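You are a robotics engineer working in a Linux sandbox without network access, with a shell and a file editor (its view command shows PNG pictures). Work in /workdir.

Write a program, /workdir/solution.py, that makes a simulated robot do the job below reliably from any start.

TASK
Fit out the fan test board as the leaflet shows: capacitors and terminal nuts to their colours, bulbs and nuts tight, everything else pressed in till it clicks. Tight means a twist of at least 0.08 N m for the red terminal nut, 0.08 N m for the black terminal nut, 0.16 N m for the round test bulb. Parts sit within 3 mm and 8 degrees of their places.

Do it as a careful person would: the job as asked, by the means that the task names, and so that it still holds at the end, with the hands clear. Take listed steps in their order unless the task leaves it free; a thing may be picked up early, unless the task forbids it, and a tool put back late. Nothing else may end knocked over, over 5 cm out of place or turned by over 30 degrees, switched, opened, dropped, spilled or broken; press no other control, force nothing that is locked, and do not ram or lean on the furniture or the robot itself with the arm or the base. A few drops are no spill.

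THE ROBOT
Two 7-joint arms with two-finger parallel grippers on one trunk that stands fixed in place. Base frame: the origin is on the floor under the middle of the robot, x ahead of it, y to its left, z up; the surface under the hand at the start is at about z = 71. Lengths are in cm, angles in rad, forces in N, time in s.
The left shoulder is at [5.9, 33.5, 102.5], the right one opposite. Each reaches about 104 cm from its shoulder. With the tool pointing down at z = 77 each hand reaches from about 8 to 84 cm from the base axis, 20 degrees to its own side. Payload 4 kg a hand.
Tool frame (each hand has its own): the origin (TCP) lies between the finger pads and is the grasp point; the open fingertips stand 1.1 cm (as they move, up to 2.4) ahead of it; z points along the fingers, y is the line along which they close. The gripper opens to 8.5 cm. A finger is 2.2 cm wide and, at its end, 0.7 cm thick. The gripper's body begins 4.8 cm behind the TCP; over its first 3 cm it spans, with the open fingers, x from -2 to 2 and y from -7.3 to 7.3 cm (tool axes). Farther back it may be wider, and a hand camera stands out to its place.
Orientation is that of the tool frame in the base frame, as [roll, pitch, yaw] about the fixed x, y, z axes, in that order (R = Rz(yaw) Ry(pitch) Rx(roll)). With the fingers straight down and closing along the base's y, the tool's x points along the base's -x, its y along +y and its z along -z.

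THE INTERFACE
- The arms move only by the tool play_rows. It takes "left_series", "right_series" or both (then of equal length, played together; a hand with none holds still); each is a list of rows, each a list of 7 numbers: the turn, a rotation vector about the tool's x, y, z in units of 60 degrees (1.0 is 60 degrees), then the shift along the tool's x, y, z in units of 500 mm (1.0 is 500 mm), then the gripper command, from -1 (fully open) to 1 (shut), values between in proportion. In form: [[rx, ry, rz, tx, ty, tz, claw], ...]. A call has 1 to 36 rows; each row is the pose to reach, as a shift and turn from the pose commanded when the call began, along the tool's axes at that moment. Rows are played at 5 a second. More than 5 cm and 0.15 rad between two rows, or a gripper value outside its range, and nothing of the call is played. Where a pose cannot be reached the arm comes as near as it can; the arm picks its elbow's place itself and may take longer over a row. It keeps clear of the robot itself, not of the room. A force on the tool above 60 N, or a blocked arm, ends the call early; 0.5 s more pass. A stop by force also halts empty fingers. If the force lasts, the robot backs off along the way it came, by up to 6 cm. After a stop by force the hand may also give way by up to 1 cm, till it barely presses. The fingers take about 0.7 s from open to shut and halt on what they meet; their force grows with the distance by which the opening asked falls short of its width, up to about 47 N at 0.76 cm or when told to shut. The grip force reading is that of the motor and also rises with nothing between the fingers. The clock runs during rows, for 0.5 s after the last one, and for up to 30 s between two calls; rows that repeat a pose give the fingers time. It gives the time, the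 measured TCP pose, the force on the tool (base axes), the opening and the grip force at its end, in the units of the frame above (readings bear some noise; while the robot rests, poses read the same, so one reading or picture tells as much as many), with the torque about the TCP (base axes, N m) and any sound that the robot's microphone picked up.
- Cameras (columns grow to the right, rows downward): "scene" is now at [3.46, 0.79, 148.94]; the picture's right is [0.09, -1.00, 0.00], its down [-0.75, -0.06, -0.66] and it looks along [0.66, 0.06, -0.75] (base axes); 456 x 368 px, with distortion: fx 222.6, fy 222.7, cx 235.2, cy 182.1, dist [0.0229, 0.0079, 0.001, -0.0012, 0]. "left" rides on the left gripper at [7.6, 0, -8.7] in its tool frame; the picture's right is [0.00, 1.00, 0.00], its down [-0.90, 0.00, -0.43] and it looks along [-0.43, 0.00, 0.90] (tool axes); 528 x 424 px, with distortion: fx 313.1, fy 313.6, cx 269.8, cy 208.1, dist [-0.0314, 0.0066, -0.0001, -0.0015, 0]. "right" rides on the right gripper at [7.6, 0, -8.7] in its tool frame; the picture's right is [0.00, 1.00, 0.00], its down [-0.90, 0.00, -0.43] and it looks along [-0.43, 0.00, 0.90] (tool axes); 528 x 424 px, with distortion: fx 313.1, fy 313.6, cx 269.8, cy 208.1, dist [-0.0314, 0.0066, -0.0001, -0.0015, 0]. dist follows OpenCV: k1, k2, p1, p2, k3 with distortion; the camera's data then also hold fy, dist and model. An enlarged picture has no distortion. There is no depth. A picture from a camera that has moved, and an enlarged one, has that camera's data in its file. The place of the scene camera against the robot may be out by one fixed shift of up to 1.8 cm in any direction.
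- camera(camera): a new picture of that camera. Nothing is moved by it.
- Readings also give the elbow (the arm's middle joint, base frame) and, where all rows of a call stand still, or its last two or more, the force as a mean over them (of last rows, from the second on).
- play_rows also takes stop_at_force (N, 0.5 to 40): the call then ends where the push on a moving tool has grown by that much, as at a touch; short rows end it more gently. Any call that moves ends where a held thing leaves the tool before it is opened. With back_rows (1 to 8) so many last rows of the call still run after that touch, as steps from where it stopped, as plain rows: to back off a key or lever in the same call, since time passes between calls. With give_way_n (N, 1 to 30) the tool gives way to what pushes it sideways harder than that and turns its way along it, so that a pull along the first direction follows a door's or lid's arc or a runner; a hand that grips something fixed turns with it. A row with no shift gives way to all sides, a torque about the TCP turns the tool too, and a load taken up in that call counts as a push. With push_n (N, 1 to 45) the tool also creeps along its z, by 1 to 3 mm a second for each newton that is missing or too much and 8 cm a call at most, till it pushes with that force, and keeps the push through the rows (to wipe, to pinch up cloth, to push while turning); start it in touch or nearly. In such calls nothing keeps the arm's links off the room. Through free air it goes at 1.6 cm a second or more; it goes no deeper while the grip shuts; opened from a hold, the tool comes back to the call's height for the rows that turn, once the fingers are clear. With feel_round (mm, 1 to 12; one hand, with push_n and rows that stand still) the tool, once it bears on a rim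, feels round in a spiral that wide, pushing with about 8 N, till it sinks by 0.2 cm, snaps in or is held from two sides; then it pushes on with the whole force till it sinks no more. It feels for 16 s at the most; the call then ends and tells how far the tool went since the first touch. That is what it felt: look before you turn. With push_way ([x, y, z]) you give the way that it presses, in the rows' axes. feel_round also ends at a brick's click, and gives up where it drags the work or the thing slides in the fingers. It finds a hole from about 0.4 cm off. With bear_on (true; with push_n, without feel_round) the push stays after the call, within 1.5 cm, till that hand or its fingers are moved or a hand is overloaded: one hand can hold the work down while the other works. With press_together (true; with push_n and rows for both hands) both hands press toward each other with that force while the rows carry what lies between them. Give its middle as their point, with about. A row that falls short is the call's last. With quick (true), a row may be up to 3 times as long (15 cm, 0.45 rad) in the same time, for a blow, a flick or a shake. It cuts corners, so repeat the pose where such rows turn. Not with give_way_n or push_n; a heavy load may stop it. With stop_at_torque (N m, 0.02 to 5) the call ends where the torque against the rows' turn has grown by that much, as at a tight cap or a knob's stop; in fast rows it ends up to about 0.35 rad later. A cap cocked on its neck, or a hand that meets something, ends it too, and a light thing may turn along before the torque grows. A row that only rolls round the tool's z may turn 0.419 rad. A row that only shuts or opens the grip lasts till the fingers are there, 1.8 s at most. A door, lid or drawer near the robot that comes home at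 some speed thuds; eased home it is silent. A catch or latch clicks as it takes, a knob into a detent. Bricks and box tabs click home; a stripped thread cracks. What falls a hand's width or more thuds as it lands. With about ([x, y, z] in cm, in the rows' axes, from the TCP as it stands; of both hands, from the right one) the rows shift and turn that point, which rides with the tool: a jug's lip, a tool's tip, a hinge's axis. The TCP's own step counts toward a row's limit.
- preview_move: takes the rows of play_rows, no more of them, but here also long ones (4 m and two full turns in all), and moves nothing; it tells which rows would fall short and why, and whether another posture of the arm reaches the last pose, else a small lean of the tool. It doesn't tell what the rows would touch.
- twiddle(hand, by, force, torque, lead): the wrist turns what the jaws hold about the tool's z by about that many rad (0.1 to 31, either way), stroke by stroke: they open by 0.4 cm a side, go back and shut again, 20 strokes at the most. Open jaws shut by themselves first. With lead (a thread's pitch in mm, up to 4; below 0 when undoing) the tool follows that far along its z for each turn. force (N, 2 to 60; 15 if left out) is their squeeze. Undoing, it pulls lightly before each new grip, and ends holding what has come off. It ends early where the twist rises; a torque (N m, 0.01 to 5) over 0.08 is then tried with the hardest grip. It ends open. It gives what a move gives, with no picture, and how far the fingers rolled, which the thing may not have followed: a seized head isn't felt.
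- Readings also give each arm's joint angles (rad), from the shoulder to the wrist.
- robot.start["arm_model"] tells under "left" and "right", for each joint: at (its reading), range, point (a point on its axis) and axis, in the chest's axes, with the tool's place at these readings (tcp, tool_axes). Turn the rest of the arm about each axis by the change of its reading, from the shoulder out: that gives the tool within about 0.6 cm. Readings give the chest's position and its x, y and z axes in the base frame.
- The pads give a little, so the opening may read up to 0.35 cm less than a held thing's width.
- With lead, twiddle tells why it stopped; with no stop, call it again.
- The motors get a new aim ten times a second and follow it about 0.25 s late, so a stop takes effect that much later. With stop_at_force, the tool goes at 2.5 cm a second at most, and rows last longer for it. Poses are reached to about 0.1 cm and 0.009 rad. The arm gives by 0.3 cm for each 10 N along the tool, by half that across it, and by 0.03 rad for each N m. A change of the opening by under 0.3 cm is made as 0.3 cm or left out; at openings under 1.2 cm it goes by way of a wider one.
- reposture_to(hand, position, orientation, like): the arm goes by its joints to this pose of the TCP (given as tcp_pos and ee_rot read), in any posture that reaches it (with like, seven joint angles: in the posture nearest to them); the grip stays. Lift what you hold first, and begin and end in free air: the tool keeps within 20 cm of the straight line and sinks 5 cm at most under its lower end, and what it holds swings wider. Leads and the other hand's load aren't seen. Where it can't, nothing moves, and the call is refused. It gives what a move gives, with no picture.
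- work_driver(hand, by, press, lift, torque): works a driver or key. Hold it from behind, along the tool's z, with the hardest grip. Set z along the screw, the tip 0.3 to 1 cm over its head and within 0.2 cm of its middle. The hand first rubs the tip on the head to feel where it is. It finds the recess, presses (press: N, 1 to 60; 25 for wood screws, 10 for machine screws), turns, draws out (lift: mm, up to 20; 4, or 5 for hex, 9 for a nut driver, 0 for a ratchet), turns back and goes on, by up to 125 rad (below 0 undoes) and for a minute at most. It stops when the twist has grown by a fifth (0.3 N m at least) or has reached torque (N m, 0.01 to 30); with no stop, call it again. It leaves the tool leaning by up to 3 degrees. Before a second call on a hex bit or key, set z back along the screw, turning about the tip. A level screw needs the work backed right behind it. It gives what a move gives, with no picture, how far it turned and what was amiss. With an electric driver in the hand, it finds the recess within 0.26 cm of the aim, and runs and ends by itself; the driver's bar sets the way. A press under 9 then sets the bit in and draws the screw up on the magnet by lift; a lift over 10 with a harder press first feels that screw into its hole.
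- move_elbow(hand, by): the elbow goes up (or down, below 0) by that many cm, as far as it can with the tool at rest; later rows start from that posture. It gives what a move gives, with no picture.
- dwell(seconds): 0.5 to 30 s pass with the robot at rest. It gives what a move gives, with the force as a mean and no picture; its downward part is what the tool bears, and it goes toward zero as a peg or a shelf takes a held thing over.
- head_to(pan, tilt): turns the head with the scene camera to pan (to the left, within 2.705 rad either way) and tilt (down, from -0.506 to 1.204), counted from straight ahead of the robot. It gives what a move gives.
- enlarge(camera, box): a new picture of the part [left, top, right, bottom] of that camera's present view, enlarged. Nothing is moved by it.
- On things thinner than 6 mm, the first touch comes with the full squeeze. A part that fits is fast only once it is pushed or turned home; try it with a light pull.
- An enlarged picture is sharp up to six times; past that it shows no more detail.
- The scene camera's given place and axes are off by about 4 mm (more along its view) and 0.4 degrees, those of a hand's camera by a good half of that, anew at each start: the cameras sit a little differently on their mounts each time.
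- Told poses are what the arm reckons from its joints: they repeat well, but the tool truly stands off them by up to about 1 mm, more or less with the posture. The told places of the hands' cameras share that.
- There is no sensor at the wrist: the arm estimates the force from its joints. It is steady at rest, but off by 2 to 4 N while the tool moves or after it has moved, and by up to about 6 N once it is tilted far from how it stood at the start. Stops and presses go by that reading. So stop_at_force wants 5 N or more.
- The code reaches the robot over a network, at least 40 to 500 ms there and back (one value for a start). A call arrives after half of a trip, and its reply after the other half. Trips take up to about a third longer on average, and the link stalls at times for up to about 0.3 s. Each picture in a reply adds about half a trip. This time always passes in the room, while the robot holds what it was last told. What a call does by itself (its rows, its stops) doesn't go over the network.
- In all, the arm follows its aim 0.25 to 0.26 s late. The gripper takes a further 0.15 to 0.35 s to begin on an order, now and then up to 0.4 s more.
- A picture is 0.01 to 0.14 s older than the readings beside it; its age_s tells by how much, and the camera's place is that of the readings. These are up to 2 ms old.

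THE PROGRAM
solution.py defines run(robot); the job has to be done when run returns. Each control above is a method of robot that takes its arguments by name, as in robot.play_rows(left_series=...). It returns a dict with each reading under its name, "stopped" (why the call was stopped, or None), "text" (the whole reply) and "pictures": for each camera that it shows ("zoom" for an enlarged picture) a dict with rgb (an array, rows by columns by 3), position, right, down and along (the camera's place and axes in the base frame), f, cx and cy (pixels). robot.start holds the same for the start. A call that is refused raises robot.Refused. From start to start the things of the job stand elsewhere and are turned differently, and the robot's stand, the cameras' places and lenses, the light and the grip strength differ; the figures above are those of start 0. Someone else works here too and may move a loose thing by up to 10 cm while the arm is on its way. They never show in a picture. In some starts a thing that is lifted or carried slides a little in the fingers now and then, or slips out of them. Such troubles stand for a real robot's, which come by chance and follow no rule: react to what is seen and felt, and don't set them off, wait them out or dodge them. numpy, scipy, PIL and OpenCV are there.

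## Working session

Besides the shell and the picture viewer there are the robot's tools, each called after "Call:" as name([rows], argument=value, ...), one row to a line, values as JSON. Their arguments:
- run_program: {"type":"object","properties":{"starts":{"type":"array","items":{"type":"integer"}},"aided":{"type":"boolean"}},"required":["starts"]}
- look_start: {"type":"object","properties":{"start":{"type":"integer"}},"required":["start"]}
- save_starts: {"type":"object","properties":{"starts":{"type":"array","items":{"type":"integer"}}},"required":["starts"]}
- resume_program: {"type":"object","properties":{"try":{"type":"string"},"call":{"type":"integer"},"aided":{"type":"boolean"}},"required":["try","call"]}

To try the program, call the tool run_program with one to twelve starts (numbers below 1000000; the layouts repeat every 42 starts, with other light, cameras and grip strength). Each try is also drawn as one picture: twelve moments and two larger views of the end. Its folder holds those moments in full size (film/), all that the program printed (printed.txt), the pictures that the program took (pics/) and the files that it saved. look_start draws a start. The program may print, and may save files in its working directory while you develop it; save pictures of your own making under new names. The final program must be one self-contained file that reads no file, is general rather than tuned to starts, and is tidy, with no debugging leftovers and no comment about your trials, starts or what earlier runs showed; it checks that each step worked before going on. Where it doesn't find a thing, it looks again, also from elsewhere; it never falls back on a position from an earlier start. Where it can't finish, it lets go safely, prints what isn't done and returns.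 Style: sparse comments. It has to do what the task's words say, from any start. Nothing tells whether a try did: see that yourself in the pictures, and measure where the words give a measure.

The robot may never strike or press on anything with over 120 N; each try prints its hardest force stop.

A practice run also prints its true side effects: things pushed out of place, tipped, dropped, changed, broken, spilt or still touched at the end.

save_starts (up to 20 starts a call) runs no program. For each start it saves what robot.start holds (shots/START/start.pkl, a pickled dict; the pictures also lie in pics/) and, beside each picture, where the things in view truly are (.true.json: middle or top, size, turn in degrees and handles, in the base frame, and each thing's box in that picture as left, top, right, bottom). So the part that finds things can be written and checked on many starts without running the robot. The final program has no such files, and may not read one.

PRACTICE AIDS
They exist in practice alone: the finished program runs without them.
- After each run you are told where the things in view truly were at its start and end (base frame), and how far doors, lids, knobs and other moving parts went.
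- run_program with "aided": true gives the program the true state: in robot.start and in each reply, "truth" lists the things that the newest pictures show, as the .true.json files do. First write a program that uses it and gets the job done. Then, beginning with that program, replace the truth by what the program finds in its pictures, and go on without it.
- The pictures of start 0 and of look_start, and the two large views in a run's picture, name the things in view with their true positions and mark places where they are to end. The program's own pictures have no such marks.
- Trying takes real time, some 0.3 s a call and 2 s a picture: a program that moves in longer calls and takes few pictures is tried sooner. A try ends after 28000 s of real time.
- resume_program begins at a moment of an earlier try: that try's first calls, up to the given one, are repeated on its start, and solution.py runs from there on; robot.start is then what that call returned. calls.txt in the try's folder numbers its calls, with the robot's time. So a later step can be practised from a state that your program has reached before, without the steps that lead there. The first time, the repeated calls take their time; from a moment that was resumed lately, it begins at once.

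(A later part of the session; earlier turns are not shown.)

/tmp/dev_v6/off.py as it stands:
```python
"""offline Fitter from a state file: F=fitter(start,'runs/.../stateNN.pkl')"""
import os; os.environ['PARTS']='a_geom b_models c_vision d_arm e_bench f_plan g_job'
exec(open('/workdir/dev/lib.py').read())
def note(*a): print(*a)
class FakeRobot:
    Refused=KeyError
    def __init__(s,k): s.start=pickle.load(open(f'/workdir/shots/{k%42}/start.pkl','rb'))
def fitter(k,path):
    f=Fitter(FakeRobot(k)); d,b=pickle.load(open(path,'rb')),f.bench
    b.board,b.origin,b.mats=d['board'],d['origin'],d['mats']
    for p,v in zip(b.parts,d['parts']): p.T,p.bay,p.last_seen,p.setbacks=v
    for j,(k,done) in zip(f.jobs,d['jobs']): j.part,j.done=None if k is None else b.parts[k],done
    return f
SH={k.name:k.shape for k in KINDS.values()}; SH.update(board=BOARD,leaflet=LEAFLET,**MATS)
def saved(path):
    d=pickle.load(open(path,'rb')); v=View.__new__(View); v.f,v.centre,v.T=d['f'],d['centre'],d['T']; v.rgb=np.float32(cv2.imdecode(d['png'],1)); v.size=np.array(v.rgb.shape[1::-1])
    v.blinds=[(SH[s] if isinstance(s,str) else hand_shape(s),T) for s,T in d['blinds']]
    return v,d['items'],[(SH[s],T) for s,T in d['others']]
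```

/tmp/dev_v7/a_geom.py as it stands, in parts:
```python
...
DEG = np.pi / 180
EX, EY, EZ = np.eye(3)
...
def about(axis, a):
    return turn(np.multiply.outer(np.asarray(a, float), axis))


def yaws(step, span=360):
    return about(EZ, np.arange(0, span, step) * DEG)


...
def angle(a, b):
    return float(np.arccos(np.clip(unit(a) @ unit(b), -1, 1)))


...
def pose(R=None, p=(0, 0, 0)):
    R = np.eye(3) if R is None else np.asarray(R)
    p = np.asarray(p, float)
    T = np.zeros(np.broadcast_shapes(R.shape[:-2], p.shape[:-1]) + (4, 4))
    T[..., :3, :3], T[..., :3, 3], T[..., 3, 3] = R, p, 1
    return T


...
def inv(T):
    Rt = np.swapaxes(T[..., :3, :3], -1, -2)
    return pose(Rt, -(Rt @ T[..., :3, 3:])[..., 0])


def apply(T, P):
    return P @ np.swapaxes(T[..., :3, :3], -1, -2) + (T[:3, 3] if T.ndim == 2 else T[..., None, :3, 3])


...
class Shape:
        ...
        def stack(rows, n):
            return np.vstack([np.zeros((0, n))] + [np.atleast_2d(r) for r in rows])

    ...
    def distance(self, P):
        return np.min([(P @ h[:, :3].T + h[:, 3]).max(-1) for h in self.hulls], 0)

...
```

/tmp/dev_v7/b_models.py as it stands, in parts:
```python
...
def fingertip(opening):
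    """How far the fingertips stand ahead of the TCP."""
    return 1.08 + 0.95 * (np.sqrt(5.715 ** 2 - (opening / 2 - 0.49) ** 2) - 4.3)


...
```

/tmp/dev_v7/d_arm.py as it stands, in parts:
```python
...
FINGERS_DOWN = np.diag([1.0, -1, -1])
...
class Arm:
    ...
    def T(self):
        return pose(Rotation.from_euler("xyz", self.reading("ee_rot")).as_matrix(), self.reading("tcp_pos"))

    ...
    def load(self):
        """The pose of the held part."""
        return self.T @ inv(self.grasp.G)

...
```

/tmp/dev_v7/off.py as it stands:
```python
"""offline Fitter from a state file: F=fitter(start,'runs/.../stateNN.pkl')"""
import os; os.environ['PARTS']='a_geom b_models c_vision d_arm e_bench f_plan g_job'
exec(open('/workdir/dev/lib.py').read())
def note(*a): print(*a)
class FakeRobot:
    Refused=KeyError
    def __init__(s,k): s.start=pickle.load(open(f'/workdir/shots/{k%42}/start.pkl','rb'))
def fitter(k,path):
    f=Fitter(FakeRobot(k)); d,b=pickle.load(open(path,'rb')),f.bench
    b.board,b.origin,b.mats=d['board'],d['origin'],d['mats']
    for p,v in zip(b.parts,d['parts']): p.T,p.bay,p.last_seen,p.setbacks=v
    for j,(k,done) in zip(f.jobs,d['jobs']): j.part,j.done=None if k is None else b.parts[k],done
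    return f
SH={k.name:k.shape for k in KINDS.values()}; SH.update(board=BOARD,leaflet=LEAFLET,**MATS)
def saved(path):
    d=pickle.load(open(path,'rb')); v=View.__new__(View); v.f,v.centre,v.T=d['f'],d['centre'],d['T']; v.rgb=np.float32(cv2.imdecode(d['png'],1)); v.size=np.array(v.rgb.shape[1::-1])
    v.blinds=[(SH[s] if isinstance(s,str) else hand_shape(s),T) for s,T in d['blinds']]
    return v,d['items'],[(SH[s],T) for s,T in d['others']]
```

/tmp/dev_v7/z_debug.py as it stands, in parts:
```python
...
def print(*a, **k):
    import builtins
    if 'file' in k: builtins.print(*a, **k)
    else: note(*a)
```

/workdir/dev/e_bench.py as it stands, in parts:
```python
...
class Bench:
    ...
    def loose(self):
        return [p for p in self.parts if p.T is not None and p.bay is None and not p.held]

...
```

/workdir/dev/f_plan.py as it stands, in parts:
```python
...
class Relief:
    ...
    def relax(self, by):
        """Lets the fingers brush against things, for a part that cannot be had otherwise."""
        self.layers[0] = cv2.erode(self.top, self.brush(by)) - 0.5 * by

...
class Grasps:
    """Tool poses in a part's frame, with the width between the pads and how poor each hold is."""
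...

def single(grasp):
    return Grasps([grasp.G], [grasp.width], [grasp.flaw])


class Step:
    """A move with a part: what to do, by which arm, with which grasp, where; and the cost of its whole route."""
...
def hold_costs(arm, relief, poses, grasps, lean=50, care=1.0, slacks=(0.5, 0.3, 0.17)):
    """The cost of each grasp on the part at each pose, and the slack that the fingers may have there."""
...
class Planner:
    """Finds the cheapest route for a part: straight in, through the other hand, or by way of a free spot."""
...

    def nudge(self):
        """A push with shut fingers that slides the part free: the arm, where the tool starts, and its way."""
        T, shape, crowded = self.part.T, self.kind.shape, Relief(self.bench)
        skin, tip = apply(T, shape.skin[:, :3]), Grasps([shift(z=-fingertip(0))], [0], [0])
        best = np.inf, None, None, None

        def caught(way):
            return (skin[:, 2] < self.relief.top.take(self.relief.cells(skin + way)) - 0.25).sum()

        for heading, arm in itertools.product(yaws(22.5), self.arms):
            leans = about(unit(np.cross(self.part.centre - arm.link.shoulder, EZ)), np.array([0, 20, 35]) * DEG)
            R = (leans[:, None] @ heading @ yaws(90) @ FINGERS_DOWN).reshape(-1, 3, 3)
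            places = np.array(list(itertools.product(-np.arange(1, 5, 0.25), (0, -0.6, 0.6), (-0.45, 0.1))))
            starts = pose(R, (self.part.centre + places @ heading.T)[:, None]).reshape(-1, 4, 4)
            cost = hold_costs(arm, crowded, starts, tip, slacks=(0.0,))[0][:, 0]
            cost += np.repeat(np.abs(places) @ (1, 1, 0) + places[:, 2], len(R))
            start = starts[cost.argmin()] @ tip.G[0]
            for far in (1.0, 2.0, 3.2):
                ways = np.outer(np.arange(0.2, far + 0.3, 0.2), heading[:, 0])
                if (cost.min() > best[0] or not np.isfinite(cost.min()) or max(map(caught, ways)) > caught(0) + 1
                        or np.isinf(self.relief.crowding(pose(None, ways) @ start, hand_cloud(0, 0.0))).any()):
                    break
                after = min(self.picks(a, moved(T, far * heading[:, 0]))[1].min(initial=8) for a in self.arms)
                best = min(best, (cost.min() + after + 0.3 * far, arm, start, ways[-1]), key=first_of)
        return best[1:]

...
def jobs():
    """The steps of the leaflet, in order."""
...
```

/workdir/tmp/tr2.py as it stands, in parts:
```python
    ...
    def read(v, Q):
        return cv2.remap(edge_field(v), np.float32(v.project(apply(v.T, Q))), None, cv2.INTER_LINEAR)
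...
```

```bash
cd /workdir && python3 - <<'E'
def sub(path, old, new):
    s=open(path).read(); assert s.count(old)==1, (path, old, s.count(old))
    open(path,'w').write(s.replace(old,new))
sub('dev/f_plan.py','''def single(grasp):''','''def makeshift_grasps(shape, T):
    """All pinches from above that would lift a part lying at T, be it by a corner or a pin."""
    P = np.stack(np.meshgrid(*[np.arange(a, b + 0.05, 0.11) for a, b in zip(shape.low, shape.high)]), -1)
    P, up, found = P[np.abs(shape.distance(P) + 0.04) < 0.06], T[2, :3], []
    for yaw, tilt, roll in itertools.product(range(0, 180, 12), range(-45, 46, 15), (0, -14, 14)):
        R = T[:3, :3].T @ about(EZ, yaw * DEG) @ about(EX, roll * DEG) @ about(EY, tilt * DEG) @ FINGERS_DOWN
        Q = P @ R
        x, y, z = Q.T
        for aside in np.arange(x.min() - 0.5, x.max() + 0.6, 0.35):
            outward = np.abs(x - aside) - 1.1
            for front in z[outward < 0].min() + np.array([0.45, 0.7, 1.0, 1.5, 2.1]):
                inset = np.minimum(-outward, front - z)
                under, well_under = Q[inset > 0], y[inset > 0.25]
                if len(well_under) < 15:
                    continue
                low, high = under[:, 1].min(), under[:, 1].max()
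                slope = max(high - well_under.max(), well_under.min() - low) / 0.25
                if slope > 0.6 or not 1 < high - low < 7.8:
                    continue
                touch = under[under[:, 1] > high - 0.1].mean(0) - under[under[:, 1] < low + 0.1].mean(0)
                askew, way = np.hypot(touch[0], touch[2]) / touch[1], up @ R
                passed = y[(np.abs(x - way[0] - aside) < 1.1) & (z - way[2] < front)]
                if askew < 0.4 and np.all((passed > low - 0.1) & (passed < high + 0.1)):
                    width = round(5 * (high - low + 0.05)) / 5
                    G = pose(R, R @ (aside, (low + high) / 2, front - fingertip(width)))
                    flaw = 3 * slope + 4 * askew + 0.5 / inset.max() ** 2
                    found += [(G @ twin, width, flaw) for twin in pose(yaws(180))]
    return Grasps(*zip(*found))


def single(grasp):''')
sub('dev/f_plan.py','''    def nudge(self):''','''    def rescue(self):
        """How to lift the part out of a tight spot by any pinch at all."""
        grasps, best = makeshift_grasps(self.kind.shape, self.part.T), Step()
        tried = sum(np.einsum("nij,ij->n", grasps.G[:, :3, :3], bad.G[:3, :3]) > 2.8 for bad in self.part.bad_holds)
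        for arm in self.arms:
            (cost,), (slack,) = hold_costs(arm, self.relief, self.part.T[None], grasps)
            k = (cost + tried).argmin()
            best = min(best, Step((cost + tried)[k], "shift", arm, grasps[k], self.part.T, slack[k]))
        return best

    def nudge(self):''')
E
cat > tmp/t_land2.py <<'E'
exec(open('/workdir/dev/off.py').read())
import glob
def note(*a): pass
fs=sorted(glob.glob('tmp/land_*.pkl'))[int(sys.argv[1])::2]
for fn in fs:
    k,j,T0=pickle.load(open(fn,'rb')); f=fitter(k,f'runs/023_start{k}/dbg/state{j:02d}.pkl'); job=f.jobs[j]; part=next(p for p in f.bench.loose() if p.kind is job.kind); part.T=T0
    t=time.time(); pl=Planner(f.arms,f.bench,part,job); c=pl.rescue(); t1=time.time()-t; s=''
    if c.action:
        G=T0@c.grasp.G; s=f'{c.cost:.1f} w {float(c.grasp.width)} flaw {float(c.grasp.flaw):.1f} slack {c.slack} tilt {angle(G[:3,2],-EZ)/DEG:.0f} aside {pl.aside(c.arm,c.grasp).cost:.1f}'
    else:
        arm,start,way=pl.nudge(); s='NONE nudge '+('none' if arm is None else f'{np.linalg.norm(way):.1f}')
        pl.relief.relax(0.2); s+=f' relaxed {pl.rescue().cost:.1f}'
    print(fn[9:-4],k,apply(inv(f.bench.board)@T0,part.shape.middle).round(1),s,round(t1,1),flush=True)
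E
(timeout 570 python3 tmp/t_land2.py 0 > tmp/o1.txt 2>&1 &) ; timeout 570 python3 tmp/t_land2.py 1 > tmp/o2.txt 2>&1; sleep 8; sort tmp/o1.txt tmp/o2.txt | cut -c1-130
```

```text
gap_bulb_2 31 [-2.2 18.2 -2.3] 1.5 w 4.4 flaw 1.4 slack 0.5 tilt 15 aside 1.7 3.4
gap_bulb_6 23 [ -1.2 -18.2  -2.1] 1.1 w 4.4 flaw 0.7 slack 0.5 tilt 20 aside 1.3 3.2
gap_fuse_1 25 [ 0.9 18.3 -2.9] 2.0 w 2.6 flaw 1.5 slack 0.5 tilt 15 aside 1.8 1.5
gap_lens_2 21 [  4.8 -16.9  -3.7] NONE nudge none relaxed 2.9 1.2
gap_lens_3 29 [ -2.1 -17.   -3.7] 4.5 w 2.6 flaw 3.3 slack 0.5 tilt 0 aside 3.3 1.1
gap_lens_4 21 [-6.1 16.9 -3.7] 4.3 w 2.0 flaw 4.0 slack 0.5 tilt 0 aside 4.0 0.9
gap_lens_5 29 [  5.1 -17.   -3.7] 4.2 w 2.6 flaw 3.0 slack 0.5 tilt 0 aside 3.0 0.9
gap_lens_6 23 [  4.8 -16.9  -3.7] 4.7 w 2.6 flaw 3.5 slack 0.5 tilt 0 aside 3.5 0.9
gap_lens_7 31 [ -3.8 -16.8  -3.7] NONE nudge none relaxed 3.9 1.0
gap_link_0 23 [-3.4 17.6 -3.3] 1.6 w 2.6 flaw 1.3 slack 0.5 tilt 0 aside inf 1.2
gap_link_1 31 [-12.2  16.5  -3.8] 3.7 w 3.6 flaw 2.4 slack 0.5 tilt 15 aside 2.5 1.4
gap_link_2 31 [-10.1 -17.7  -3.2] 1.3 w 2.4 flaw 1.0 slack 0.5 tilt 30 aside 2.7 1.1
gap_link_3 30 [ -8.7 -17.6  -3.3] 1.7 w 2.6 flaw 1.7 slack 0.5 tilt 0 aside inf 1.0
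gap_link_5 31 [ -7.1 -17.7  -3.2] 0.9 w 3.4 flaw 0.9 slack 0.5 tilt 0 aside 2.1 1.2
gap_link_6 31 [-5.6 17.8 -3.6] 0.6 w 3.2 flaw 0.6 slack 0.5 tilt 0 aside inf 1.0
gap_link_7 24 [  2.3 -17.7  -3.2] 1.5 w 3.6 flaw 1.1 slack 0.5 tilt 0 aside inf 1.1
gap_nut_2 23 [ -1.9 -17.5  -3.2] 1.0 w 2.6 flaw 0.9 slack 0.5 tilt 15 aside inf 1.3
gap_nut_4 21 [  4.1 -17.3  -2.9] 0.9 w 2.4 flaw 0.6 slack 0.5 tilt 0 aside 0.9 1.0
mat_capacitor_0 21 [ 3.2 31.8 -2.7] 0.6 w 5.0 flaw 0.6 slack 0.5 tilt 0 aside 0.9 1.3
mat_fuse_7 21 [ 7.  40.8 -3.1] 1.1 w 4.4 flaw 1.1 slack 0.5 tilt 0 aside 1.4 1.5
mat_knob_7 29 [-4.2 29.3 -3. ] 3.8 w 2.6 flaw 1.9 slack 0.5 tilt 33 aside 2.5 1.5
mat_lens_6 27 [-4.2 34.2 -3. ] 3.3 w 1.6 flaw 2.2 slack 0.3 tilt 0 aside 2.2 0.9
mat_link_0 24 [ 3.3 33.9 -3.2] 1.1 w 4.2 flaw 0.7 slack 0.5 tilt 0 aside 0.7 1.2
mat_link_1 25 [ 5.4 31.6 -2.2] 2.3 w 3.2 flaw 1.8 slack 0.5 tilt 15 aside 1.9 0.8
mat_link_4 23 [-9.1 24.7 -3.2] 0.8 w 4.2 flaw 0.8 slack 0.5 tilt 0 aside 0.8 1.3
mat_link_5 30 [-4.5 34.2 -3.2] 0.7 w 4.2 flaw 0.7 slack 0.5 tilt 0 aside 0.7 1.2
plate_bulb_0 27 [-4.3 -8.7  1.9] 0.9 w 4.4 flaw 0.8 slack 0.5 tilt 15 aside 0.9 2.8
plate_bulb_4 30 [3.7 0.1 1.9] 2.4 w 7.2 flaw 2.3 slack 0.5 tilt 15 aside inf 2.5
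plate_bulb_6 29 [ -4.3 -12.2   1.9] 0.7 w 4.4 flaw 0.6 slack 0.5 tilt 15 aside inf 2.6
plate_bulb_8 31 [-13.2   1.8  -2.6] 1.0 w 7.6 flaw 0.7 slack 0.5 tilt 20 aside 1.0 2.1
plate_capacitor_2 23 [  4.4 -12.2   1.2] 1.0 w 5.2 flaw 0.5 slack 0.5 tilt 15 aside 0.8 1.3
plate_fuse_1 21 [ 9.  -2.3  2.3] 1.9 w 1.2 flaw 1.1 slack 0.5 tilt 15 aside inf 1.3
plate_fuse_10 25 [13.9  8.  -3.5] 2.3 w 2.8 flaw 1.1 slack 0.5 tilt 20 aside 1.5 1.3
plate_fuse_2 21 [1.9 6.9 1.1] 1.2 w 2.8 flaw 1.2 slack 0.5 tilt 0 aside inf 1.4
plate_fuse_5 20 [ 3.1 -7.2  1.5] 2.7 w 2.6 flaw 2.0 slack 0.5 tilt 14 aside 2.1 1.1
plate_fuse_6 24 [3.2 8.1 1. ] 1.0 w 4.6 flaw 0.5 slack 0.5 tilt 15 aside 0.6 1.4
plate_fuse_7 30 [ 4.4 -8.1  1. ] 1.5 w 4.6 flaw 1.1 slack 0.5 tilt 15 aside 1.2 1.3
plate_fuse_8 30 [14.4 12.8 -3.5] 0.9 w 3.6 flaw 0.8 slack 0.5 tilt 15 aside 0.9 1.3
plate_knob_11 29 [ 9.4 -1.9  1.3] 1.7 w 1.8 flaw 1.6 slack 0.5 tilt 15 aside 1.6 1.1
plate_lens_10 23 [ 9.8 -2.7  0.8] 1.4 w 2.0 flaw 0.9 slack 0.5 tilt 15 aside inf 1.0
plate_lens_4 21 [  1.5 -11.3   0.8] 4.8 w 2.6 flaw 3.7 slack 0.5 tilt 45 aside 3.7 0.9
plate_lens_5 27 [5.4 9.3 0.8] 2.7 w 2.6 flaw 1.5 slack 0.5 tilt 0 aside inf 1.0
plate_lens_7 21 [-8.1 10.9  0.8] 5.0 w 2.6 flaw 3.5 slack 0.5 tilt 30 aside 3.5 1.0
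plate_link_0 24 [ 10.4 -11.2   0.7] 0.9 w 3.6 flaw 0.6 slack 0.5 tilt 0 aside 0.6 1.2
plate_link_1 27 [-7.7 17.3 -2.7] 1.1 w 3.4 flaw 0.6 slack 0.5 tilt 15 aside 0.7 0.9
plate_link_6 29 [  4.3 -11.    0.7] 1.1 w 3.6 flaw 1.0 slack 0.5 tilt 15 aside 1.1 1.4
plate_link_7 30 [-0.9 -6.6  1.5] 1.2 w 2.4 flaw 0.9 slack 0.5 tilt 14 aside 2.2 0.9
plate_link_8 24 [ 3.8 -1.   0.7] 2.9 w 3.6 flaw 1.8 slack 0.5 tilt 45 aside 2.9 1.2
plate_link_9 30 [-1.8  6.8  0.7] 2.7 w 2.4 flaw 1.5 slack 0.5 tilt 0 aside 2.7 1.3
plate_nut_0 21 [ 4.8 -6.5  1.2] 2.6 w 2.6 flaw 2.2 slack 0.5 tilt 15 aside 2.7 1.0
plate_nut_10 27 [-5.2 -3.   1.2] 1.8 w 1.8 flaw 1.5 slack 0.5 tilt 0 aside 1.5 1.1
plate_nut_3 31 [ 3.4 13.2  1.2] 0.8 w 3.0 flaw 0.5 slack 0.5 tilt 0 aside 0.5 1.0
plate_nut_5 30 [8.7 1.9 0.8] 4.5 w 2.2 flaw 3.3 slack 0.5 tilt 0 aside inf 1.2
plate_nut_7 24 [ 1.9 -6.7  1.2] 1.9 w 1.6 flaw 0.7 slack 0.5 tilt 0 aside 0.7 1.1
plate_rocker_5 24 [4.  9.3 1.1] 1.4 w 4.6 flaw 1.0 slack 0.5 tilt 0 aside inf 2.0
wall_bulb_0 31 [-13.8  12.6  -2.6] 1.0 w 7.6 flaw 0.6 slack 0.5 tilt 20 aside 0.8 2.5
wall_bulb_1 22 [-13.3   0.   -2.6] 1.2 w 7.6 flaw 0.9 slack 0.5 tilt 14 aside 1.1 2.0
wall_bulb_7 24 [-13.6   0.4  -2.6] 1.0 w 4.4 flaw 0.6 slack 0.5 tilt 20 aside 1.1 2.5
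wall_capacitor_2 22 [-14.   11.9  -3.3] 2.1 w 2.6 flaw 1.7 slack 0.5 tilt 15 aside 1.7 1.2
wall_fuse_0 24 [-13.3  -3.6  -3.5] 0.5 w 4.6 flaw 0.5 slack 0.5 tilt 0 aside 1.4 1.4
wall_fuse_4 29 [-13.3  -4.3  -3.5] 0.7 w 4.6 flaw 0.6 slack 0.5 tilt 15 aside 0.7 1.3
wall_knob_5 27 [-12.6 -10.   -3.3] 1.2 w 3.0 flaw 1.2 slack 0.5 tilt 15 aside inf 1.2
wall_link_2 25 [-12.4  -8.7  -2.9] 1.2 w 2.4 flaw 0.7 slack 0.5 tilt 15 aside 0.8 1.0
wall_link_3 22 [-13.   -6.7  -3.8] 0.8 w 3.4 flaw 0.8 slack 0.5 tilt 0 aside 0.8 1.2
wall_link_4 23 [-13.2  10.4  -3.8] 1.9 w 3.6 flaw 1.5 slack 0.5 tilt 15 aside 1.5 1.2
wall_link_5 30 [-13.1  -8.2  -3.8] 0.8 w 3.6 flaw 0.8 slack 0.5 tilt 0 aside 0.8 1.2
wall_link_7 29 [-13.4   6.3  -3.8] 1.5 w 3.6 flaw 1.4 slack 0.5 tilt 15 aside 1.5 1.3
```

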